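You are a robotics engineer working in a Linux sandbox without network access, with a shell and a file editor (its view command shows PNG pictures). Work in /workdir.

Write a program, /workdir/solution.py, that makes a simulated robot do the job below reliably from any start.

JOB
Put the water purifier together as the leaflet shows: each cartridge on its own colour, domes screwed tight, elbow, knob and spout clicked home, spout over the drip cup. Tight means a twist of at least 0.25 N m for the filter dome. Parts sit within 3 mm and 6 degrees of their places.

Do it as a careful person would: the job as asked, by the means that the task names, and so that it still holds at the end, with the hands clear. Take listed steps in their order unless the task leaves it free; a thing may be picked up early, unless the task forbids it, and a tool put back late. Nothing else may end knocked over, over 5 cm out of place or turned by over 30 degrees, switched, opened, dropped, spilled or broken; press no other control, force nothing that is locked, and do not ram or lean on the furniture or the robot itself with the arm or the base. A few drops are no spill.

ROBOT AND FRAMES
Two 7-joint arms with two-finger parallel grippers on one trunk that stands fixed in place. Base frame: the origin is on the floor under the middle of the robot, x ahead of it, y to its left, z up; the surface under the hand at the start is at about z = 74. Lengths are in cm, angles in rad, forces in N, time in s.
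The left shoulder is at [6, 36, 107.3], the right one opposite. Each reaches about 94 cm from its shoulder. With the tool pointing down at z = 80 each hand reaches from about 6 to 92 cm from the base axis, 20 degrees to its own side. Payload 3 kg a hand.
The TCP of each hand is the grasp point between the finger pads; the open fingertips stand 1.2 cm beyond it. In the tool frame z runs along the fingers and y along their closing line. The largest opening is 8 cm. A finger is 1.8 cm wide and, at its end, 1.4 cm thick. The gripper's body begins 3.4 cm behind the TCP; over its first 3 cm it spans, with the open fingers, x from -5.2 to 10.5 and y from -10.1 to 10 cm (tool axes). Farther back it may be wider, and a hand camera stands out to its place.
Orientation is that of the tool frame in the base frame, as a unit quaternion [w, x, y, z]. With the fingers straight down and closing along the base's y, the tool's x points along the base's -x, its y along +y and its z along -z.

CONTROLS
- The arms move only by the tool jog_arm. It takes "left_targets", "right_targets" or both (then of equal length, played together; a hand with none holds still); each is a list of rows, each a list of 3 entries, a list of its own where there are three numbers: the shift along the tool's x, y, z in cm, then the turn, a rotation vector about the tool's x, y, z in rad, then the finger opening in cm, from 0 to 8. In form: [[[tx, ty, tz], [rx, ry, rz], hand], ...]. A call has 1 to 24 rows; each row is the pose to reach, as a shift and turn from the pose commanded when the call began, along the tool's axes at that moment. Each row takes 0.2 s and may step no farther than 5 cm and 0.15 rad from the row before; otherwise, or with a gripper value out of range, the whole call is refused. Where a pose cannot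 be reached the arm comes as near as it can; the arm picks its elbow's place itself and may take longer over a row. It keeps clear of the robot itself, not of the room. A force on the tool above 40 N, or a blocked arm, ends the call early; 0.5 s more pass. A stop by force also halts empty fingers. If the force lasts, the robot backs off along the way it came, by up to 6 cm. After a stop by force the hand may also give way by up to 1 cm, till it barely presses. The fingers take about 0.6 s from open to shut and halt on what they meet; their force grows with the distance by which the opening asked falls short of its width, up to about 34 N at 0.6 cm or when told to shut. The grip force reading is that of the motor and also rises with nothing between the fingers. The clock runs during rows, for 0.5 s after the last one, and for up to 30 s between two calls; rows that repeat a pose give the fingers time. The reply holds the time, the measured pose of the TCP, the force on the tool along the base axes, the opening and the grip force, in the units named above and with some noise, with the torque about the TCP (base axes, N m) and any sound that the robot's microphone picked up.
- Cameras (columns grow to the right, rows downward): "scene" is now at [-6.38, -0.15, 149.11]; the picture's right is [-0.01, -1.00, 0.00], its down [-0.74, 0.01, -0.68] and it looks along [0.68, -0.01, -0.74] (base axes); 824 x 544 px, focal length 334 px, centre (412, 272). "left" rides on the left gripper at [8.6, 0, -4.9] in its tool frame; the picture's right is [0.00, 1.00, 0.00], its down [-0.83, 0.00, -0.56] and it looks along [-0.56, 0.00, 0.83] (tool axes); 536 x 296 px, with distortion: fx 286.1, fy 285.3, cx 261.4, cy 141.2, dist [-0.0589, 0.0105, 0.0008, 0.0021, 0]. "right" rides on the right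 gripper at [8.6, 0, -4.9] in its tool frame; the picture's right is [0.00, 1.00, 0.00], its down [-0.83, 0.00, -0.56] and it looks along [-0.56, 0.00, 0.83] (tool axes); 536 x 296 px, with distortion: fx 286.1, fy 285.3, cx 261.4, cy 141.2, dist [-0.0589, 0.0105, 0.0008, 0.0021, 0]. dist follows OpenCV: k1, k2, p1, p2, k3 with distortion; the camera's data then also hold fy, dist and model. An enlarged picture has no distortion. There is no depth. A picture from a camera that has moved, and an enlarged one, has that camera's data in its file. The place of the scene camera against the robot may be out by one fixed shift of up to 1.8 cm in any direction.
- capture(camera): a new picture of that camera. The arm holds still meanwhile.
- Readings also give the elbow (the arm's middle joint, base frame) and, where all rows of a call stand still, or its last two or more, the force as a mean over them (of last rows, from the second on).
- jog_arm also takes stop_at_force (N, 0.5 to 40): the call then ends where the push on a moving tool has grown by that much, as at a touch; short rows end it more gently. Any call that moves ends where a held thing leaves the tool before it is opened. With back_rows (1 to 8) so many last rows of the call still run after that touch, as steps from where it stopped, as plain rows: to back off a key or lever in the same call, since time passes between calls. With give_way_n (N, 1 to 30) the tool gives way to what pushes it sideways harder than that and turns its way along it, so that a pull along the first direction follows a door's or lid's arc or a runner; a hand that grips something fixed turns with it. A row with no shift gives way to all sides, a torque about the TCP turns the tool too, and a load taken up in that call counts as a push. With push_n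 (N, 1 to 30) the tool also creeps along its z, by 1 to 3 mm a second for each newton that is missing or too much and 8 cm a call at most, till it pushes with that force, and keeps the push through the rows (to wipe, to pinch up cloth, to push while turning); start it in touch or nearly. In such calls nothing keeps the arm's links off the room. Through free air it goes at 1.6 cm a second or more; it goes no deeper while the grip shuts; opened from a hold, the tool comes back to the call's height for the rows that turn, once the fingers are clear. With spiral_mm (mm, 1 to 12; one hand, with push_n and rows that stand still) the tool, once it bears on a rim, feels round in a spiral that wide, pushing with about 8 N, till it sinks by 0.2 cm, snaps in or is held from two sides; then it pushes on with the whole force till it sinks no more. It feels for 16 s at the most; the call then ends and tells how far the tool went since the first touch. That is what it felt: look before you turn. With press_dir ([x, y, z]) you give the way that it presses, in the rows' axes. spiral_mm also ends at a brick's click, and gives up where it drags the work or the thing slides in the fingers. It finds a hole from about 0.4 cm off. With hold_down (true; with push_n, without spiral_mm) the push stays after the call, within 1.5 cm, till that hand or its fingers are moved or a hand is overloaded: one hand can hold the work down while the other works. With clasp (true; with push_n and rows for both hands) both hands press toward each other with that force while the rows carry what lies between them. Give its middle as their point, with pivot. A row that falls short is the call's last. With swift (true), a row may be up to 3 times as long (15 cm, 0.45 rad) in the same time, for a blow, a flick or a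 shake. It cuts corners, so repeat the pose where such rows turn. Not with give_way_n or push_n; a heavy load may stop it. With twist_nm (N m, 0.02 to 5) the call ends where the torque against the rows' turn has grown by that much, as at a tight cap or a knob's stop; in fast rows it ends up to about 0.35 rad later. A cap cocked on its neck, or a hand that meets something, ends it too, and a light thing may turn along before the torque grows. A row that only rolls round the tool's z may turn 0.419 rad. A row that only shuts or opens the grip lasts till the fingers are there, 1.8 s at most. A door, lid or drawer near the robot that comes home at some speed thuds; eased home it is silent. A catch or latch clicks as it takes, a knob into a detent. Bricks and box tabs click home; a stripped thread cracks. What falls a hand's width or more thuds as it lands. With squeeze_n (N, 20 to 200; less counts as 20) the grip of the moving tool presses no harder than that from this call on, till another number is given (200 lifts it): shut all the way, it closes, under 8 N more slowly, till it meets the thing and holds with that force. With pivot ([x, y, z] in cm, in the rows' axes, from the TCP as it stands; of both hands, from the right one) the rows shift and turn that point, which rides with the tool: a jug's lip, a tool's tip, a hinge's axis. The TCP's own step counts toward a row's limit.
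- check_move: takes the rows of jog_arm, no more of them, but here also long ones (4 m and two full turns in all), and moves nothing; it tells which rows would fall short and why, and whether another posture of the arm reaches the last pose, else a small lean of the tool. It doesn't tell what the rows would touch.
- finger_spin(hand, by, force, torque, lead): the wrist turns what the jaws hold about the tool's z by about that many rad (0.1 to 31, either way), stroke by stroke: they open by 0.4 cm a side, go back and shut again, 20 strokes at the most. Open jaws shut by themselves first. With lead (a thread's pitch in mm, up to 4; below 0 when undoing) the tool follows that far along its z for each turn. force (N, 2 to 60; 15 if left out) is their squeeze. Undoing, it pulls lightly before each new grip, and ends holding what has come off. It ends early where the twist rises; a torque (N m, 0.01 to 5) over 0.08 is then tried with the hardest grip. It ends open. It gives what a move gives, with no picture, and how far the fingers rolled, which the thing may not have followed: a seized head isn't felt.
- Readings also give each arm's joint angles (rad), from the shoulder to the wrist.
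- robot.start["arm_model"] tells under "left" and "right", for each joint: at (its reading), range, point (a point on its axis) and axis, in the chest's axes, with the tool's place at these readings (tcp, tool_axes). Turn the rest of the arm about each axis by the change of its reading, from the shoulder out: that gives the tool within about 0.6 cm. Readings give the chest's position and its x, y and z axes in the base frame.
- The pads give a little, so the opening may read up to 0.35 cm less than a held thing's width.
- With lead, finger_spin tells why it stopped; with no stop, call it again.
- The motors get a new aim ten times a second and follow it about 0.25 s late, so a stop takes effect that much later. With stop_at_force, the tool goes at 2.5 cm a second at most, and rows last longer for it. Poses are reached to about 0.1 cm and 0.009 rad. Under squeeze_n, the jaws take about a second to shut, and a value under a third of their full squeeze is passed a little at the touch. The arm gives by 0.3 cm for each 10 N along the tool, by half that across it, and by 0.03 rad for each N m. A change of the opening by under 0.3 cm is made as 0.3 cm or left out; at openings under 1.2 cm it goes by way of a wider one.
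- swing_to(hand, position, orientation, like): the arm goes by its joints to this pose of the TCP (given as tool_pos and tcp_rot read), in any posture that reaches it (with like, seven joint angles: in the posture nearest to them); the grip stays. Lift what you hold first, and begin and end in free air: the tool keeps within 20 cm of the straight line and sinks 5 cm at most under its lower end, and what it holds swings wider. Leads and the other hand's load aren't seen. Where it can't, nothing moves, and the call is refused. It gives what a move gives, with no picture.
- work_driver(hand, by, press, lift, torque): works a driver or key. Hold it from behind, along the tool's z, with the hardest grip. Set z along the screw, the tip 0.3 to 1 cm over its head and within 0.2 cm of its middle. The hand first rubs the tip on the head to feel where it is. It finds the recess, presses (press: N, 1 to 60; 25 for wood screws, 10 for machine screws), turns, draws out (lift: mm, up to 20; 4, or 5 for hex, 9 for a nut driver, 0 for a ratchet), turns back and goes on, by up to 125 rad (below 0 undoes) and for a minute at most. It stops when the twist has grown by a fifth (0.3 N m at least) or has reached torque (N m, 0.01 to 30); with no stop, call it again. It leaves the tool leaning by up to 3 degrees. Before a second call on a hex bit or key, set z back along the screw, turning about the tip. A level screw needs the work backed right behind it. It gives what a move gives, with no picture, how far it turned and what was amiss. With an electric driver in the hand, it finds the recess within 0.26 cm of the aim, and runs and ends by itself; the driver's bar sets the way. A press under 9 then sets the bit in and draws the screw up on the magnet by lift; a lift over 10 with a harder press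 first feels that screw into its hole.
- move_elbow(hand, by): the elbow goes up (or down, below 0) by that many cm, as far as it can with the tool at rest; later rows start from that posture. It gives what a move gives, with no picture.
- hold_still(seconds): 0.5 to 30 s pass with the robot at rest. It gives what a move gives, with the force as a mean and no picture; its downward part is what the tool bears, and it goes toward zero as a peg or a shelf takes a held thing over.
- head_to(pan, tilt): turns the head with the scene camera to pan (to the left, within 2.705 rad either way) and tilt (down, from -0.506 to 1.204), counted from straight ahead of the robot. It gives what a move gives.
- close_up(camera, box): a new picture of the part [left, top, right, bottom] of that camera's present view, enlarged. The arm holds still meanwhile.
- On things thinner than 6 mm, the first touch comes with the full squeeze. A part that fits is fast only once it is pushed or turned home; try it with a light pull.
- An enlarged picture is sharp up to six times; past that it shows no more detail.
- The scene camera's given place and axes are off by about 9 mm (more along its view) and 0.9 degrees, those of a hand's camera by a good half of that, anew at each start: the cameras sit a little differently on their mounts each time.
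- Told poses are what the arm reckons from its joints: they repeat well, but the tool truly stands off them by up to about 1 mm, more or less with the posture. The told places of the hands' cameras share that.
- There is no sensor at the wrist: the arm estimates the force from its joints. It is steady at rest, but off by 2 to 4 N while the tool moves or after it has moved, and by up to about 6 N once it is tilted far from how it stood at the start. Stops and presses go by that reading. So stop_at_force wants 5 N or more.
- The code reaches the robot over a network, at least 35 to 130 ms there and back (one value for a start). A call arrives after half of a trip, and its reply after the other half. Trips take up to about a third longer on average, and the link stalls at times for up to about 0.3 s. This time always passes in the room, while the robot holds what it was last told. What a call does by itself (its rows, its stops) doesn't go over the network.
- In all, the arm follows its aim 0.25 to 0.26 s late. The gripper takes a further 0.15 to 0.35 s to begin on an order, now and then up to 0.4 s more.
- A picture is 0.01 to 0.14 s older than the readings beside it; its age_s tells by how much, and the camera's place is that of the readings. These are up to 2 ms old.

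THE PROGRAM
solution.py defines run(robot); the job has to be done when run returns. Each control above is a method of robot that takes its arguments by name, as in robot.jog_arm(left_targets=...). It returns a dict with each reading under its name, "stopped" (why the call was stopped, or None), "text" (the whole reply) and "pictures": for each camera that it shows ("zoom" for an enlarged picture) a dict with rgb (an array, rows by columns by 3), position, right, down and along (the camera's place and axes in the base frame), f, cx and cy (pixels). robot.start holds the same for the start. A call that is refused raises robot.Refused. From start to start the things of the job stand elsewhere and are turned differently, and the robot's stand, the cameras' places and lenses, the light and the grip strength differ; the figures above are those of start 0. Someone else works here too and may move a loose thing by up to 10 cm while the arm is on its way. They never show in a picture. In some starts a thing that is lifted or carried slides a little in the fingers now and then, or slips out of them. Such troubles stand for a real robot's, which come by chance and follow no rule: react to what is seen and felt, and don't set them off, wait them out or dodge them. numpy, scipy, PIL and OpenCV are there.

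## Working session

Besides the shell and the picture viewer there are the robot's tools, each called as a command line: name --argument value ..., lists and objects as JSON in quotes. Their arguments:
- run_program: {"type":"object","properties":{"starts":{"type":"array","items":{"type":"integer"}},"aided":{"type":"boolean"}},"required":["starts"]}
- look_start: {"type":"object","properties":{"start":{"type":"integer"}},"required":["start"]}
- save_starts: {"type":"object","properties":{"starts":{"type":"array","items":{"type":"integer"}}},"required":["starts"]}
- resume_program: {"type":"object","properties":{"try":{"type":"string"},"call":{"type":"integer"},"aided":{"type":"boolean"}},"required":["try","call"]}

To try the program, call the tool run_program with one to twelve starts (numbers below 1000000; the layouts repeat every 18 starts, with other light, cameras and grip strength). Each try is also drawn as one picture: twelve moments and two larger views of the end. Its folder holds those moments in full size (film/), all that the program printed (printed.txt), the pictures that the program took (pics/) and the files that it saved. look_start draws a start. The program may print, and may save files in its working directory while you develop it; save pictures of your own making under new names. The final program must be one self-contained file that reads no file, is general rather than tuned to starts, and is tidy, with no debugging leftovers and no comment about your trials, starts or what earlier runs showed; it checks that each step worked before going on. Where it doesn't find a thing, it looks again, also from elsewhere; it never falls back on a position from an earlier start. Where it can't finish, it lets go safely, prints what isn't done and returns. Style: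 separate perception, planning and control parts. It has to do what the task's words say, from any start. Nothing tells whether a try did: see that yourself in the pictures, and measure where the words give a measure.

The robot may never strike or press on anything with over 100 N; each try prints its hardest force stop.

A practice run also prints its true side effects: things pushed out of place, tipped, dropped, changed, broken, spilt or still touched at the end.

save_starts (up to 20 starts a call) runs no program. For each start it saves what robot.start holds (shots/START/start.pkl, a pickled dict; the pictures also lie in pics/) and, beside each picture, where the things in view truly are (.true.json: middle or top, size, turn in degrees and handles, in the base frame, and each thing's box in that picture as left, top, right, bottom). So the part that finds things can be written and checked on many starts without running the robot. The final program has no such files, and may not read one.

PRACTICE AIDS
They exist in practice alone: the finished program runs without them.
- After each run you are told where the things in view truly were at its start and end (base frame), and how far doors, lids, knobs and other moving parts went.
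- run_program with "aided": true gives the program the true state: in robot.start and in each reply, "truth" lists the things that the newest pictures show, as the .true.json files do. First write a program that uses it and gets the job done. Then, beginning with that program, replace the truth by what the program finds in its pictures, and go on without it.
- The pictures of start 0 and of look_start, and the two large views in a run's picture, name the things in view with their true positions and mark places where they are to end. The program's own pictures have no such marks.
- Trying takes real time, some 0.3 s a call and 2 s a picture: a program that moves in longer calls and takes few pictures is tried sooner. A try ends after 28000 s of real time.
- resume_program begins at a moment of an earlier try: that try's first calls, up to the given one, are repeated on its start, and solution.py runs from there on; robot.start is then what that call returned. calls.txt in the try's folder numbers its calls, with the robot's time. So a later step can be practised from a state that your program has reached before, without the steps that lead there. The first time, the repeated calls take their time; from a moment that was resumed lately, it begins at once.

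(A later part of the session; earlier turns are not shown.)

```bash
cd /workdir; for r in 042_start140 042_start141; do echo == $r; n=$(grep -n SETBACK runs/$r/log.txt | head -1 | cut -d: -f1); sed -n "$((n-12)),$((n+8))p" runs/$r/log.txt | cut -c1-200; done
```

```text
== 042_start140
2036 PLAN filter dome | filter dome 5.8 right grip 6 lean 46 carry ([45.3, 3.7, 74.0], None) clock 860.4
2046     jog_a r 8  [47.3, 3.97, 94.54] F [3.7, 0.6, 3.0] w 7.16 M -0.38 
2047 glance #207 filter dome 0.62 sh1.00 sn0.55 e7978779 [50.71, 0.71, 76.77] tilt 91 moved [-0.01, 0.02, -0.02, 0.04, 0.04, -0.03]
2051     jog_a r 12  [47.32, 3.97, 79.71] F [3.6, -0.6, 2.8] w 7.48 M -0.15 
2052 glance #208 filter dome 0.55 sh0.95 sn0.64 e7747789 [50.68, 0.72, 76.71] tilt 91 moved [-0.04, 0.03, -0.07, -0.08, -0.08, -0.04]
2055     jog_a r 8 {'stop_at_force': 8.0} [47.39, 4.02, 76.72] F [2.6, -0.7, 4.4] w 7.48 M -0.18 
2059     jog_a r 2 {'squeeze_n': 200} [47.39, 4.01, 76.73] F [2.5, -0.8, 4.5] w 5.29 M -0.17 
2061     jog_a r 3  [47.37, 3.94, 78.22] F [4.3, 1.0, -0.5] w 5.29 M -0.44 
2066     jog_a r 8  [47.34, 4.07, 95.93] F [3.7, -1.0, 0.5] w 5.29 M -0.36 
2067 in hand #209 filter dome 0.41 sh0.72 sn0.61 e5755588 [3.37, 0.02, 3.28] tilt 136 moved [0.05, 0.02, -0.04, -0.34, -1.02, 0.33]
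2080     jog_a r 17  [45.15, 3.84, 104.16] F [0.3, -0.7, -1.6] w 5.29 M 0.16 
2085     jog_a r 13  [45.21, 3.74, 94.37] F [-0.9, -0.6, -0.1] w 4.01 M 0.3 heard: thud stopped in row 8 (right hand): the held thing left the tool; the commanded pose is now the measured one
2085 SETBACK the right hand did not get where it should (stopped in row 8 (right hand): the held thing left the tool; the commanded pose is now the measured one)
2087     jog_a r 2  [45.21, 3.75, 94.37] F [-0.9, -0.8, 0.0] w 0.0 M 0.29 heard: thud, thud
2089     jog_a r 2  [45.21, 3.75, 94.37] F [-0.9, -0.8, 0.2] w 1.3 M 0.29 
2090     jog_a r 3  [45.18, 3.75, 95.84] F [1.0, 0.4, -2.9] w 1.3 M 0.27 
2091     jog_a r 1  [45.16, 3.76, 97.44] F [-0.7, 1.0, -2.1] w 1.3 M 0.29 
2092     jog_a l 1  [36.56, 36.0, 158.24] F [2.6, 5.1, -5.0] w 8.0 M -0.3 
2098     jog_a r 19  [36.53, -36.07, 158.24] F [4.4, 0.5, -0.4] w 1.3 M -0.07 
2109 glance #211 purifier base 0.61 sh0.85 sn0.88 e7768799 [60.34, -23.68, 77.11] tilt 0 moved [0.04, 0.04, 0.01, -0.1, -0.04, 0.04]
2109 glance #211 board 0.80 sh0.97 sn0.93 e8999799 [38.59, -26.75, 74.86] tilt 0 moved [0.02, -0.0, -0.02, 0.01, 0.09, 0.01]
== 042_start141
 779 inspect #120 orange cartridge 0.72 sh1.00 sn0.85 e8798899 [47.52, 11.73, 78.27] tilt 0 
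 780 PLAN orange cartridge | orange cartridge 1.0 right grip 0 lean 0 carry goal clock 357.3
 783     jog_a r 3  [47.58, 11.73, 91.84] F [-0.1, 1.4, -0.6] w 5.74 M 0.18 
 783 glance #122 orange cartridge 0.56 sh1.00 sn0.95 e9998869 [47.6, 11.71, 78.41] tilt 0 moved [0.07, -0.03, 0.13, 0.26, 0.12, -0.0]
 786     jog_a r 6  [47.54, 11.75, 84.25] F [-0.2, 1.8, 1.0] w 5.74 M 0.11 
 787 glance #123 orange cartridge 0.73 sh1.00 sn0.95 e9798898 [47.54, 11.7, 78.27] tilt 0 moved [0.02, -0.03, -0.0, 0.09, 0.03, -0.0]
 790     jog_a r 8 {'stop_at_force': 8.0} [47.54, 11.74, 81.33] F [-0.1, 2.1, 0.3] w 5.74 M 0.04 
 794     jog_a r 2 {'squeeze_n': 20} [47.54, 11.74, 81.32] F [0.1, 1.0, 1.0] w 3.69 M 0.12 
 796     jog_a r 3  [47.5, 11.73, 82.8] F [0.7, 1.8, -1.6] w 3.69 M 0.17 
 801     jog_a r 7  [47.47, 11.71, 97.85] F [-0.6, 0.9, -2.6] w 3.69 M 0.17 
 802 in hand #124 orange cartridge 0.65 sh0.66 sn0.97 e9999999 [0.01, 0.01, 3.02] tilt 180 moved [0.01, 0.01, -0.03, 0.05, -0.44, 0.0]
 810     jog_a r 15  [57.88, -24.3, 98.01] F [0.6, 1.6, 0.7] w 1.69 M 0.14 heard: thud stopped in row 12 (right hand): the held thing left the tool; the commanded pose is now the measured one
 810 SETBACK the right hand was stopped on its way: stopped in row 12 (right hand): the held thing left the tool; the commanded pose is now the measured one
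 812     jog_a r 2  [57.88, -24.3, 98.01] F [0.3, 2.0, 0.2] w 0.0 M 0.14 
 813     jog_a r 2  [57.88, -24.3, 98.01] F [0.3, 1.8, 0.2] w 1.3 M 0.15 
 814     jog_a r 1  [57.88, -24.29, 98.01] F [0.2, 1.9, 0.2] w 1.3 M 0.15 
 815     jog_a r 1  [57.88, -24.3, 98.01] F [0.3, 1.8, 0.1] w 1.3 M 0.14 
 816     jog_a l 1  [36.5, 35.98, 158.14] F [-0.9, 1.3, 0.6] w 8.0 M -0.15 
 821     jog_a r 17  [36.55, -36.07, 158.21] F [-1.1, 0.4, -0.6] w 1.3 M 0.08 
 829 glance #126 purifier base 0.55 sh0.94 sn0.83 e8885779 [57.67, -25.29, 77.1] tilt 0 moved [0.01, 0.02, 0.0, 0.02, -0.07, -0.11]
 829 glance #126 board 0.85 sh1.00 sn0.93 e8999899 [36.91, -28.96, 74.86] tilt 0 moved [0.01, -0.0, -0.02, 0.07, 0.03, 0.04]
```

View /workdir/runs/042_start140/film.png

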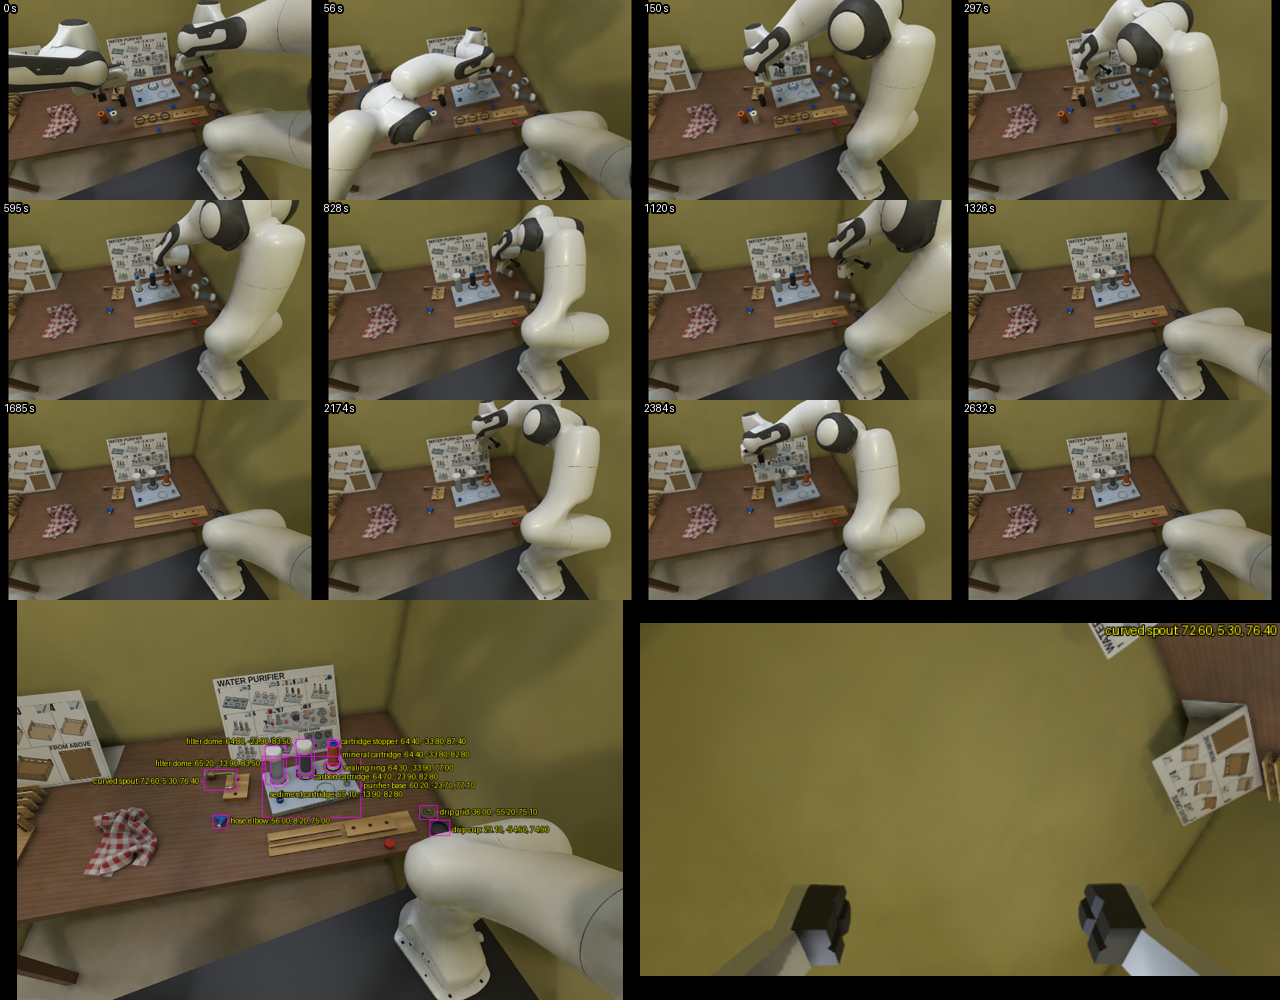

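View /workdir/runs/042_start141/film.png

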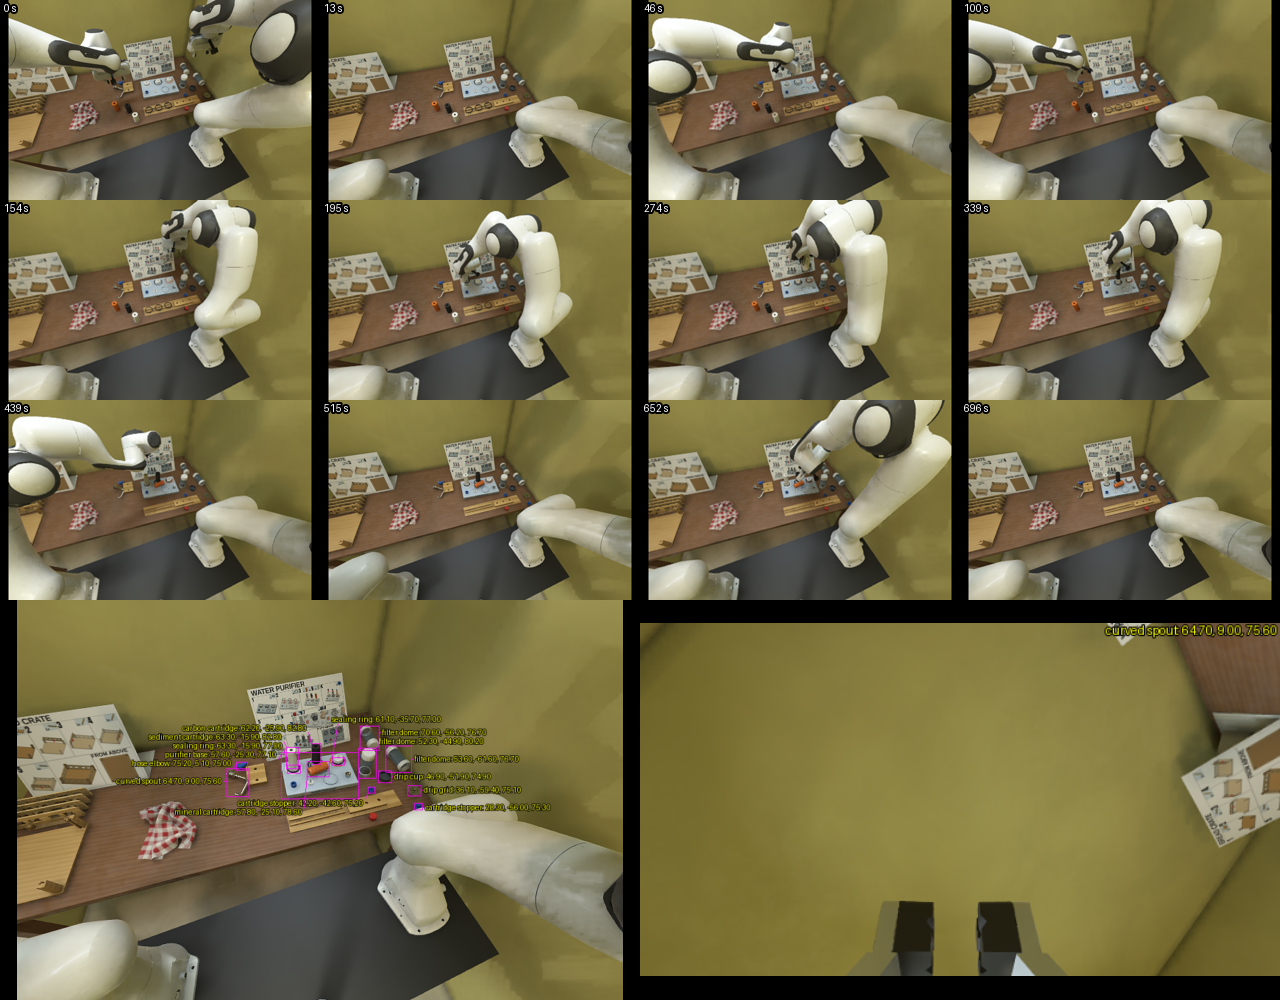

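```bash
cd /workdir && cat src/h_plan.py
```

```text
# ======================================================================================
# Planning: grips, regrips, viewpoints and ways through the air
# ======================================================================================

FAR = 6.0                  # a gap beyond which nothing matters
HEADROOM = 3.5             # kept over the tallest part, and from the walls, between two jobs
STEEPEST = np.radians(68)  # how far a hand may lean
PARKED = np.array([0.0, -0.9, 0.0, 1.9, 0.0, 1.1, -0.8])
MAST = cylinder(8.0, 0, 165, pose((-10, 0, 0)))
FINGERS = 2 * len(FINGER_BALLS)

# A visit of a hand to a part: the part's pose, the tool's pose, and the posture there.
Visit = namedtuple("Visit", "hand grip part tool posture cost")
# A place for a part: its pose when it is let go, its pose after that, what it sits in, and how deep.
Berth = namedtuple("Berth", "release rest seat depth cost", defaults=[None, 0.0, 0.0])
# What a hand holds, and that part's pose in the tool's frame.
Load = namedtuple("Load", "thing grip frame")
# A move of a thing from a visit to a berth, and the skill that makes it.
Move = namedtuple("Move", "cost thing visit berth skill", defaults=["carry"])
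FARTHEST = 78.5            # from a shoulder, for a hand that brings a dome straight down
STROKE = 3.2               # how far the fingertips go at a time as they roll a part


class Setback(Exception):
    """A step did not go as planned."""


def gaps(centres, radii, solids):
    """How far each ball is from the nearest of the solids."""
    nearest = np.full(centres.shape[:-1], FAR + np.max(radii))
    if nearest.size:
        flat = centres.reshape(-1, 3)
        low, high = flat.min(0), flat.max(0)
        for solid in solids:
            extent = np.abs(solid.frame[:3, :3]) @ solid.half + solid.radius + FAR / 2 + np.max(radii)
            if np.all(solid.frame[:3, 3] + extent > low) and np.all(solid.frame[:3, 3] - extent < high):
                nearest = np.minimum(nearest, distances(solid, centres))
    return np.minimum(nearest - radii, FAR)


def raised(frames, heights):
    return pose(np.multiply.outer(heights, EZ)) @ frames


def backed(tools, lengths):
    return tools @ pose(np.multiply.outer(-np.asarray(lengths), EZ))


def effort(postures, others):
    return norm((postures - others) * JOINT_WEIGHTS)


def other_hand(hand):
    return HANDS[1 - HANDS.index(hand)]


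def paced(frames, stride, twist=0.125):
    """Evenly spaced poses along a way, none farther from the one before than the stride and the twist."""
    errors = pose_errors(frames[1:], frames[:-1])
    marks = np.r_[0, np.cumsum(np.maximum(100 * norm(errors[:, :3]) / stride, norm(errors[:, 3:]) / twist) + 1e-6)]
    places = np.interp(np.linspace(0, marks[-1], int(marks[-1]) + 2)[1:], marks, np.arange(len(frames)))
    legs = np.minimum(places.astype(int), len(frames) - 2)
    return np.array([blend(frames[leg], frames[leg + 1], [place - leg])[0] for leg, place in zip(legs, places)])


class Planner:
    """Chooses where the hands go. It reads the world and the robot's state, and moves nothing."""

    def __init__(self, world, state):
        self.world, self.state, self.arms = world, state, state.arms
        self.failed = []           # poses of the tool that are not worth a second try

    def among(self, things, clutter=()):
        """A planner for the table with only these things on it, and with more clutter."""
        other = copy.copy(self)
        other.world = copy.copy(self.world)
        other.world.things, other.world.clutter = list(things), self.world.clutter + list(clutter)
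        return other

    # ---- Clearance ----

    def swept_balls(self, hand):
        """The balls round the open gripper and what it holds, in the tool's frame."""
        load, balls = self.state.loads[hand], gripper_balls(8.0)
        if load is None:
            return np.vstack([balls, gripper_balls(0.0)[:FINGERS]])
        hull = apply(load.frame, load.thing.kind.shape.hull)
        return np.vstack([gripper_balls(load.grip.width), np.column_stack([hull, np.zeros(len(hull))])])

    def held_things(self):
        return [load.thing for load in self.state.loads.values() if load]

    def robot_solids(self, hand, other_posture):
        return [MAST] + self.arms[other_hand(hand)].body(other_posture, 8.0)

    def arm_gap(self, hand, postures, obstacles, other_posture=PARKED):
        """The arm's least gap to the obstacles and to the rest of the robot, less what it must keep."""
        arm = self.arms[hand]
        centres, radii = arm.ball_centres(postures), arm.balls[:, 3] + np.where(arm.links < 5, 2.5, 1.2)
        return np.min([gaps(centres[..., which, :], radii[which] + doubt, solids).min(-1) for which, doubt, solids in
                       ((arm.links > 0, self.world.doubt, obstacles + [self.world.table_top()]),
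                        (arm.links > 0, 0.0, self.robot_solids(hand, other_posture)), (arm.links > 2, -1.5, arm.column))], 0)

    def air_gap(self, hand, postures, alone=False):
        """How much room the arm, its hand and its load have to spare above the parts; alone, with the other arm parked."""
        world, balls = self.world, self.swept_balls(hand)
        other = PARKED if alone else self.state.posture(other_hand(hand))
        room = world.tall_obstacles() + [world.slab(*self.held_things())]
        centres, radii = apply(self.arms[hand].tool(postures), balls[:, :3]), balls[:, 3] + 2.0
        return np.min([gaps(centres, radii + world.doubt, room).min(-1), self.arm_gap(hand, postures, room, other),
                       gaps(centres, radii, self.robot_solids(hand, other) + self.arms[hand].column).min(-1)], 0)

    def aloft(self, tools, balls):
        """The tool's poses raised over the parts, and then drawn away from the walls."""
        lowest = (apply(tools, balls[..., :3])[..., 2] - balls[..., 3]).min(-1)
        above = raised(tools, np.maximum(self.world.ceiling(*self.held_things()) + HEADROOM - lowest, 0))
        wall_gap = gaps(apply(above, balls[..., :3]), balls[..., 3], self.world.tall_obstacles()).min(-1)
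        away = np.multiply.outer(np.maximum(HEADROOM - wall_gap, 0), self.world.table[:3, :3] @ (-1, 1, 0))
        return above, pose(away) @ above

    def way_down(self, hand, visit):
        """The poses from the air down to a visit."""
        start = visit.tool if self.state.loads[hand] else backed(visit.tool, visit.grip.back)
        above, entry = self.aloft(start, self.swept_balls(hand))
        return np.array([entry, above, start, visit.tool])

    def can_follow(self, hand, way, posture, *without):
        postures, arrives = self.arms[hand].follow(paced(way, 4.0), posture)
        return bool(arrives and self.arms[hand].freedom(postures).min() > 0.05
                    and self.arm_gap(hand, postures, self.world.obstacles(*without)).min() > -0.7)

    def roll_range(self, hand, tool):
        """The angles, less than half a turn apart, between which the hand can roll about the z of a pose that it is near."""
        arm, balls, obstacles = self.arms[hand], gripper_balls(8.0)[FINGERS:], self.world.obstacles(*self.held_things())
        tools = tool @ spin(np.outer(np.arange(1, 31) / 10, (-1, 1)))
        postures = arm.follow(tools, np.tile(self.state.posture(hand), (2, 1)))[0]
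        free = ((arm.freedom(postures) > 0.08) & (self.arm_gap(hand, postures, obstacles) > 0)
                & (gaps(apply(tools, balls[:, :3]), balls[:, 3], obstacles).min(-1) > 0.5))
        back, ahead = np.maximum(np.logical_and.accumulate(free).sum(0) / 10, 0.25)
        back = min(back, max(1.5, 3.0 - ahead))
        return -back, min(ahead, 3.0 - back)

    # ---- Visits ----

    def hand_costs(self, thing, parts, tools, grips):
        """What it costs that the open hand comes down to the tool's poses; endless where it would touch something."""
        kind, balls = thing.kind, gripper_balls(np.array([grip.opening for grip in grips]))
        starts = backed(tools, [grip.back for grip in grips])
        ways = np.concatenate([tools[None], raised(starts, np.array([[0.6], [2.0], [4.5], [8.0]]))])
        centres, radii = apply(ways, balls[..., :3]), balls[0, :, 3]
        gap = gaps(centres, radii, self.world.solids(thing) + self.world.clutter).min(0)
        wall_gap = (gaps(centres[::4], radii, self.world.walls).min(2) + [[0.4], [-0.3]]).min(0)      # the last bit is felt
        finger_gap, hand_gap = gap[:, :FINGERS].min(1) + kind.slack, np.minimum(gap[:, FINGERS:].min(1), wall_gap)
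        own_gap = gaps(apply(inverse(parts) @ ways, balls[..., :3]), radii, kind.shape.solids).min((0, 2))
        unchecked = kind is RING or thing in self.held_things()
        costs = 1.5 * ramp(finger_gap, 0.8, 0.1) + 1.5 * ramp(hand_gap, 2.5, 0.5)
        costs += 1.2 * (1 + tools[:, 2, 2]) + 1.5 * np.abs(tools[:, 2, 1])
        for failure in self.failed:
            costs += np.interp(norm(pose_errors(tools, failure) * (30, 30, 30, 1, 1, 1)), (0.1, 0.2, 0.6, 0.8), (5, 2, 2, 0))
        return np.where((finger_gap > 0.1) & (hand_gap > 0.5) & ((own_gap > 0.1) | unchecked), costs, np.inf)

    def arm_costs(self, hand, thing, parts, tools, grips):
        """For each swivel and pose of the tool a posture and its cost, which is endless if it cannot be had."""
        arm, hull = self.arms[hand], thing.kind.shape.hull
        postures, arrives = arm.postures_for(tools)
        costs, good = np.full(arrives.shape, np.inf), np.nonzero(arrives & (arm.freedom(postures) > 0.08))
        if len(good[0]):
            tools, parts = tools[good[1]], parts[good[1]]
            lift = np.maximum(self.world.ceiling(thing) + HEADROOM - apply(parts, hull)[..., 2].min(1), 0)
            way, rises = arm.follow(raised(tools, np.outer([0, 0.33, 0.67, 1], lift)), postures[good])
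            starts = backed(tools, np.array([grip.back for grip in grips])[good[1]])
            rises &= arm.solve(starts, postures[good], 5)[1]
            gap, freedom = self.arm_gap(hand, way, self.world.obstacles(thing)).min(0), arm.freedom(way).min(0)
            jumpy = effort(way[1:], way[:-1]).max(0)
            cost = 0.35 * effort(way[0], EASY_POSTURE) + ramp(gap, 3, 0) + 1.5 * ramp(freedom, 0.4, 0.08) + 0.6 * jumpy
            costs[good] = np.where(rises & (gap > 0) & (freedom > 0.08) & (jumpy < 1.0), cost, np.inf)
        return postures, costs

    def visits(self, thing, frames, grips, hands=HANDS, every=1):
        """For each pose of the part, the visits that can be made to it with the grips."""
        parts = frames[:, None] @ thing.kind.symmetries[::every]
        tools = parts[:, :, None] @ np.array([grip.frame for grip in grips])
        balls = gripper_balls(np.array([grip.opening for grip in grips]))
        floor_gap = (np.einsum("fsgk,gbk->fsgb", tools[..., 2, :3], balls[..., :3]) - balls[..., 3]
                     + tools[..., 2, 3:] - TABLE_Z)
        node, spun, which = np.nonzero((-tools[..., 2, 2] > np.cos(STEEPEST)) & (floor_gap[..., FINGERS:].min(-1) > 0.5)
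                                       & (floor_gap.min(-1) + thing.kind.slack > 0.05))
        found = [[] for _ in frames]
        for start in range(0, len(node), 400):
            some = np.s_[start:start + 400]
            rows = [node[some], parts[node[some], spun[some]], tools[node[some], spun[some], which[some]], which[some]]
            costs = self.hand_costs(thing, rows[1], rows[2], [grips[index] for index in rows[3]])
            nodes, poses, places, indices, costs = (row[np.isfinite(costs)] for row in (*rows, costs))
            for hand in hands if len(nodes) else ():
                postures, more = self.arm_costs(hand, thing, poses, places, [grips[index] for index in indices])
                for row in np.nonzero(np.isfinite(more.min(0)))[0]:
                    swivel, chosen = more[:, row].argmin(), grips[indices[row]]
                    found[nodes[row]].append(Visit(hand, chosen, poses[row], places[row], postures[swivel, row],
                                                   costs[row] + more[swivel, row] + chosen.cost))
        return found

    def picks(self, thing):
        """The visits by which a part can be taken; round ones are tried square to the wall or to the table."""
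        frame = thing.pose
        if thing.kind.shape.fold > 1:
            level = self.world.walls[0].frame[:3, 0] if abs(frame[2, 2]) > 0.97 else np.cross(frame[:3, 2], EZ)
            frame = frame @ spin(np.arctan2(level @ frame[:3, 1], level @ frame[:3, 0]))
        return self.visits(thing, frame[None], thing.kind.grips)[0]

    def lifts(self, thing):
        return [Move(pick.cost, thing, pick, None) for pick in self.picks(thing)]

    def footprint(self, move):
        """Low discs on the table that cover where the part lies and where the arm comes down to it."""
        balls = self.arms[move.visit.hand].body(move.visit.posture, 8.0) + [ball(move.thing.centre, move.thing.kind.shape.size + 3)]
        return [cylinder(each.radius + 2, 0, 1.5, pose((*each.frame[:2, 3], TABLE_Z))) for each in balls
                if each.frame[2, 3] - each.radius < TABLE_Z + DOME_HEIGHT + 4 and each.radius > 1.5 and not each.half[2]]

    # ---- Drawing things over the table ----

    def hauls(self, base):
        """The moves that draw the base nearer, if a neck lies too far out for a hand that points straight down."""
        spans = [min(((arm.shoulder - (base.pose @ neck)[:3, 3]) * (1, 1, 0) for arm in self.arms.values()), key=norm)
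                 for neck in NECKS]
        span = max(spans, key=norm)
        frame = pose(unit(span) * min(norm(span) - FARTHEST + 1.0, 3.5)) @ base.pose
        others = np.vstack([thing.hull for thing in self.world.things if thing is not base])
        if norm(span) < FARTHEST or gaps(others, 0.0, carried(frame, BASE.shape.solids)).min() < 0.3:
            return []
        starts, ends = self.visits(base, np.array([base.pose, frame]), BASE.grips)
        cost, visit = self.best_pair(starts, ends)
        return [Move(cost, base, visit, Berth(frame, frame), "haul")] if np.isfinite(cost) else []

    def ways_out(self, thing):
        """The shifts over the table by which the part gets to where it can be picked, each with a cost."""
        shape, obstacles = thing.kind.shape, self.world.obstacles(thing)
        across = unit(np.cross(thing.pose[:3, 2], EZ)) if thing.rolls else self.world.table[:3, 0]
        ways = apply(spin(np.arange(0, 12, 6 if thing.rolls else 1) * np.pi / 6), across)
        shifts = ways[:, None] * np.array([1.5, 3, 4.5, 6, 8, 10])[:, None]
        room = gaps(apply(pose(shifts) @ thing.pose, shape.hull), 0.0, obstacles).min(-1)
        least = min(0.3, gaps(thing.hull, 0.0, obstacles).min() - 0.1)
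        free = np.logical_and.accumulate((room > least) & (self.world.inset(thing.centre + shifts) > 3), 1)
        costs = np.full(free.shape, np.inf)
        costs[free] = [min((pick.cost for pick in picks), default=np.inf)
                       for picks in self.visits(thing, pose(shifts[free]) @ thing.pose, thing.kind.grips, every=2)]
< truncated lines 246-257 >
...[0, 15, -15, 22, -22, 30, -30, -35, 45, 55, 62]), EY)
        turns = (pose(axes=self.world.walls[0].frame[:3, :3]) @ spin(np.arange(24) * np.pi / 12)[:, None] @ leans @ DOWN)
        corners = np.multiply.outer(-0.9 * np.sign(np.round(turns[..., 2, 0], 3)), EX) + 1.2 * EZ
        turns, moves = (turns @ pose(-corners)).reshape(-1, 4, 4), []
        for cost, shift in self.ways_out(thing) if np.ptp(thing.hull[:, 2]) < 6.5 else ():
            plumb = middle - 0.6 * thing.rolls * unit(shift) + np.arange(8, 0, -0.02)[:, None] * EZ
            top = plumb[np.argmax(gaps(plumb, 0.0, thing.solids) < 0)]
            if thing.rolls:
                tools = pose(top + 0.5 * EZ) @ turns
                moves += self.slides(thing, tools, [SHUT] * len(tools), STROKE * unit(shift), cost, "roll_out")
            for bite in () if thing.rolls else np.unique(np.minimum((1.3, 0.7), top[2] - TABLE_Z - 0.15)):
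                moves += self.slides(thing, *self.pinches(thing, pose(top - bite * EZ) @ turns), shift, cost - bite, "drag")
        return moves

    def pinches(self, thing, tools):
        """The poses shifted along their closing lines till the part is in the middle, and the grips that go round it."""
        points = apply(inverse(tools), thing.hull)
        near = np.abs(points[..., 0]) < np.abs(points[..., 0]).min(1, keepdims=True) + 2.2
        low, high = np.where(near, points[..., 1], np.inf).min(1), np.where(near, points[..., 1], -np.inf).max(1)
        grips = [SHUT._replace(width=width, opening=min(width + 1.3, 8.0), back=2.0) for width in high - low]
        return tools @ pose(np.outer((low + high) / 2, EY)), grips

    def slides(self, thing, tools, grips, shift, cost, skill):
        """For each hand the best move that begins at one of the tool's poses and shifts the part so."""
        parts, onward, moves = np.tile(thing.pose, (len(tools), 1, 1)), pose(shift), []
        costs = cost + self.hand_costs(thing, parts, tools, grips) + 0.5 * self.hand_costs(thing, onward @ parts, onward @ tools, grips)
        costs[(apply(tools, HAND_BALLS[:, :3])[..., 2] - HAND_BALLS[:, 3]).min(1) < TABLE_Z + (1.0 if thing.rolls else 0.3)] = np.inf
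        some = np.nonzero(np.isfinite(costs))[0]
        for hand in HANDS if len(some) else ():
            postures, more = self.arm_costs(hand, thing, parts[some], tools[some], [grips[index] for index in some])
            more += costs[some] + np.where(self.arms[hand].solve(onward @ tools[some], postures, 5)[1], 0, np.inf)
            best = np.unravel_index(more.argmin(), more.shape)
            visit = Visit(hand, grips[some[best[1]]], thing.pose, tools[some[best[1]]], postures[best], more[best])
            moves.append(Move(visit.cost, thing, visit, Berth(onward @ thing.pose, onward @ thing.pose), skill))
        return [move for move in moves if np.isfinite(move.cost)]

    # ---- Where to put a part down on its way ----

    def free_spots(self, thing, crews, size, later=None, count=4):
        """Places on the table, well apart, with room for that size and within easy reach of one hand of each crew."""
        world = self.world
        spots = world.table_points(2.0, 3 + size)
        obstacles = world.obstacles(thing) + (later.world.obstacles(thing) if later else [])
        room, tall = (np.min([distances(solid, spots + height * EZ) for solid in obstacles], 0) for height in (1, 7))
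        reach = np.max([np.min([norm(spots[:, :2] - self.arms[hand].shoulder[:2]) for hand in crew], 0) for crew in crews], 0)
        worth = (np.minimum(room, size + 5) + 0.5 * np.minimum(tall, 14) + 0.5 * np.minimum(world.inset(spots), 12)
                 - 0.2 * np.maximum(np.abs(reach - 55) - 10, 0) - 0.04 * norm(spots - thing.centre)
                 - 0.06 * norm(spots - world.the(BASE).centre) - 6 * (reach > FARTHEST))
        worth[(room < min(size, 3.0) + 1.5) | (reach > FARTHEST + 8)] = -np.inf
        chosen = []
        while len(chosen) < count and np.isfinite(worth.max()):
            chosen.append(spots[worth.argmax()])
            worth[norm(spots - chosen[-1]) < 14] = -np.inf
        return chosen

    def berths(self, thing, crews, every_rest, later=None):
        """Places where the part can wait for a new grip: upright ones, or in every way that it can rest."""
        kind, world, berths = thing.kind, self.world, []
        rests = [(rest, rest) for rest in kind.rests if every_rest != (rest[2, 2] > 0.999)] + kind.flops * every_rest
        size = kind.shape.size if every_rest else min(kind.shape.size, 3.0)
        for rank, spot in enumerate(self.free_spots(thing, crews, size, later)):
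            for release, rest in rests:
                for frame in pose(spot) @ kind.headings(rest, np.pi / 4):
                    hull = apply(frame @ rest, kind.shape.hull)
                    if gaps(hull, 0.0, world.obstacles(thing)).min() > 1.5:
                        berths.append(Berth(frame @ release, frame @ rest, None, 0.0, 0.15 * rank + 0.5 * every_rest))
        for holder, hole in world.holes() if kind.plug and not every_rest else ():
            if gaps(hole[:3, 3] + EZ, 0.0, world.solids(thing, holder)) > 2.6:
                for frame in hole @ spin(np.arange(18) * np.pi / 9):
                    if gaps(apply(frame, kind.shape.hull), 0.0, world.obstacles(thing, holder)).min() > 0.6:
                        berths.append(Berth(frame, frame, holder, 1.2, 0.5))
        return berths

    def makeshifts(self, hand):
        """Places on the table for the load as it hangs in the hand, whether or not it can rest so."""
        load = self.state.loads[hand]
        frame = load.thing.kind.grounded(pose(axes=(self.state.tool(hand) @ load.frame)[:3, :3]))
        lift = max(-np.min(apply(frame @ inverse(load.frame), self.swept_balls(hand)[:, :3])[:, 2] - self.swept_balls(hand)[:, 3]) + 0.6, 0)
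        return [Berth(raised(place, lift), place) for spot in self.free_spots(load.thing, [[hand]], load.thing.kind.shape.size)
                for place in pose(spot) @ spin(np.arange(8) * np.pi / 4) @ frame]

    # ---- Transfers ----

    def cheapest(self, visits, grips):
        """The least cost of the visits, for each hand and grip."""
        table, index = np.full((len(HANDS), len(grips)), np.inf), {id(grip): at for at, grip in enumerate(grips)}
        for visit in visits:
            cell = HANDS.index(visit.hand), index[id(visit.grip)]
            table[cell] = min(table[cell], visit.cost)
        return table

    def best_pair(self, picks, places):
        """The pick that goes best with one of the places."""
        def total(pick):
            fitting = [place for place in places if place.hand == pick.hand and place.grip is pick.grip]
            onward = min((place.cost + 0.3 * effort(place.posture, pick.posture) for place in fitting), default=np.inf)
            there = effort(pick.posture, self.state.posture(pick.hand))
            return pick.cost + onward + 0.25 * there + 0.5 * (pick.hand != self.state.busy_hand)
        return min(((total(pick), pick) for pick in picks), key=lambda pair: pair[0], default=(np.inf, None))

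    def transfer(self, thing, goal, later=None):
        """The next move on the cheapest way to the goal, with the cost of the whole way; None if there is none.

        Given a planner for a later time, the part is only put where it can be taken from then.
        """
        grips, extra, picks = thing.kind.grips, 3.0, self.picks(thing)
        ends = self.visits(thing, goal.release[None], [grip for grip in grips if grip.final])[0]
        (cost, pick), berth = self.best_pair(picks, [] if later else ends), goal
        berths, places, takes = [], [], []
        for every_rest in (False, True):
            if cost < 9 + 6 * every_rest or not picks or not ends:
                break
            more = self.berths(thing, [{visit.hand for visit in visits} for visits in (picks, ends)], every_rest, later)
            if not more:
                continue
            arriving = self.visits(thing, np.array([each.release for each in more]), grips, every=2)
            berths, places = berths + more, places + arriving
            takes += [found if np.allclose(each.rest, each.release) and not later
                      else (later or self).visits(thing, each.rest[None], grips, every=2)[0]
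                      for each, found in zip(more, arriving)]
            put, take = (np.array([self.cheapest(found, grips) for found in each]) for each in (places, takes))
            put += np.array([each.cost + extra for each in berths])[:, None, None]
            onward = self.cheapest(ends, grips)
            for _ in range(3):
                to_go = (take + onward).min((1, 2))
                onward = np.minimum(onward, (put + to_go[:, None, None]).min(0))
            totals = (self.cheapest(picks, grips) + put).min((1, 2)) + to_go
            for index in np.argsort(totals)[:6]:
                first, visit = self.best_pair(picks, places[index])
                total = first + berths[index].cost + extra + to_go[index]
                if total < cost:
                    cost, pick, berth = total, visit, berths[index]
        return Move(cost, thing, pick, berth) if np.isfinite(cost) else None

    def placing(self, hand, berths):
        """The best visit by which the hand can leave its load at one of the berths, and that berth."""
        thing, grip, frame = self.state.loads[hand]
        planned = inverse(grip.frame)
        slid = pose_errors(unspun(frame, planned) if thing.kind.shape.fold > 1 else frame, planned)
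        nearly = norm(slid * (100, 100, 100, 5, 5, 5)) < 0.8
        for held in [grip._replace(frame=inverse(frame))] + [grip] * int(nearly):
            found = self.visits(thing, np.array([berth.release for berth in berths]), [held], [hand])
            choices = [(visit.cost + berth.cost + 0.3 * effort(visit.posture, self.state.posture(hand)), visit, berth)
                       for berth, visits in zip(berths, found) for visit in visits]
            if choices:
                return min(choices, key=lambda choice: choice[0])[1:]
        return None, None

    # ---- Viewpoints ----

    def viewpoint(self, hand, points, distance, earlier=(), then=None, seen_thing=None, apart=0.6):
        """A posture from which the hand's camera sees the points, from another side than the earlier views."""
        arm, world, target, now = self.arms[hand], self.world, points.mean(0), self.state.posture(hand)
        turns = (spin(np.arange(12) * np.pi / 6)[:, None] @ spin(np.radians([0, -20, 20, 40]), EY) @ DOWN).reshape(-1, 4, 4)
        turns = np.concatenate([turns, pose(axes=arm.tool(np.array([now, now if then is None else then]))[:, :3, :3])])
        offsets = [(0, 0, 1), (-0.45, 0, 1), (0.45, 0, 1), (0, -0.25, 1)][:4 if norm(points - target).max() < 8 else 1]
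        rays = ((turns @ CAMERA_MOUNT)[:, None, :3, :3] @ unit(offsets)[..., None]).reshape(-1, 3)
        turns, balls = np.repeat(turns, len(offsets), 0), self.swept_balls(hand)
        tools = pose(target - apply(turns, CAMERA_MOUNT[:3, 3])) @ turns
        lowest = (apply(tools, balls[:, :3])[..., 2] - balls[:, 3]).min(1)
        far = np.maximum(distance, (world.ceiling() + HEADROOM + world.doubt - lowest) / np.maximum(-rays[:, 2], 0.3))
        tools, eyes = pose(-far[:, None] * rays) @ tools, target - far[:, None] * rays
        lines = points + np.linspace(0.04, 0.7, 16)[:, None, None, None] * (eyes[:, None] - points)
        hidden = (gaps(lines, 0.0, world.obstacles(seen_thing)).min(0) < -0.1).mean(1)
        costs = 4 * hidden + 0.06 * (far - distance) + 2 * np.abs(-rays[:, 2] - 0.86) + 5 * (-rays[:, 2] < 0.55)
        for view in earlier:
            costs += 6 * ramp(angle_between(rays, target - view.eye), apart, 0)
        postures, arrives = (np.concatenate([first[None], rest]) for first, rest in
                             zip(arm.solve(tools, np.tile(now, (len(tools), 1))), arm.postures_for(tools)))
        costs = costs + 0.5 * effort(postures, now) + 0.2 * effort(postures, EASY_POSTURE)
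        costs += 0.08 * max(norm(target[:2] - arm.shoulder[:2]) - 65, 0)
        if then is not None:
            costs += 0.4 * effort(postures, then)
        costs[~arrives | (arm.freedom(postures) < 0.15)] = np.inf
        order = np.argsort(costs.ravel())[:np.isfinite(costs).sum()]
        candidates = postures.reshape(-1, 7)[order]
        clear = self.air_gap(hand, candidates, alone=True) > 0.5 if len(order) else np.zeros(0, bool)
        return (costs.ravel()[order][clear][0], candidates[clear][0]) if clear.any() else (np.inf, None)

    # ---- Ways through the air ----

    def route(self, hand, goal):
        """Close-set postures that lead to the goal above the parts and clear of the walls."""
        arm, start = self.arms[hand], self.state.posture(hand)
        ends, middle = np.array([start, goal]), np.array([52, arm.shoulder[1] * 0.4, 0])
        need, best = min(0.0, self.air_gap(hand, ends).min() - 0.2), (-np.inf, None)
        tools, detours = arm.tool(ends), [[]]
        for up, inward in ((5, 0.1), (10, 0.3), (18, 0.6), (28, 1.0)):
            shifts = (middle - tools[:, :3, 3]) * (inward, inward, 0) + up * EZ
            eased = arm.follow(pose(np.multiply.outer([0.33, 0.67, 1], shifts)) @ tools, ends)[0][-1]
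            detours += [[eased.mean(0)], list(eased)]
        detours += [[eased[0], via, eased[1]] for via in (EASY_POSTURE - (0, 0.4, 0, 0, 0, 0, 0), PARKED)] + [[PARKED]]
        for detour in detours:
            corners = [start, *detour, goal]
            postures = np.vstack([start] + [np.linspace(a, b, int(np.abs(b - a).max() / 0.06) + 2)[1:]
                                            for a, b in zip(corners, corners[1:])])
            gap = self.air_gap(hand, postures).min()
            if gap >= need:
                return postures
            best = max(best, (gap, postures), key=lambda pair: pair[0])
        if best[0] < need - 1.0:
            raise Setback("no clear way through the air")
        return best[1]

    def glide(self, hand, route):
        """Poses that lead the tool along the route, straight if possible; None if the arm would not follow well."""
        arm = self.arms[hand]
        curved, need = arm.tool(route), min(0.0, self.air_gap(hand, route).min() - 0.2)
        straight = pose(np.linspace(curved[0, :3, 3], curved[-1, :3, 3], len(route)), curved[:, :3, :3])
        for way in (straight, curved):
            tools = paced(way, 4.0)
            postures, arrives = arm.follow(tools, route[0])
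            steps = np.abs(np.diff(np.vstack([route[0], postures]), axis=0)).max()
            if (arrives and steps < 0.3 and arm.freedom(postures).min() > min(0.05, arm.freedom(route[0]))
                    and np.abs(postures[-1] - route[-1]).max() < 0.9 and self.air_gap(hand, postures).min() >= need):
                return tools
        return None
```

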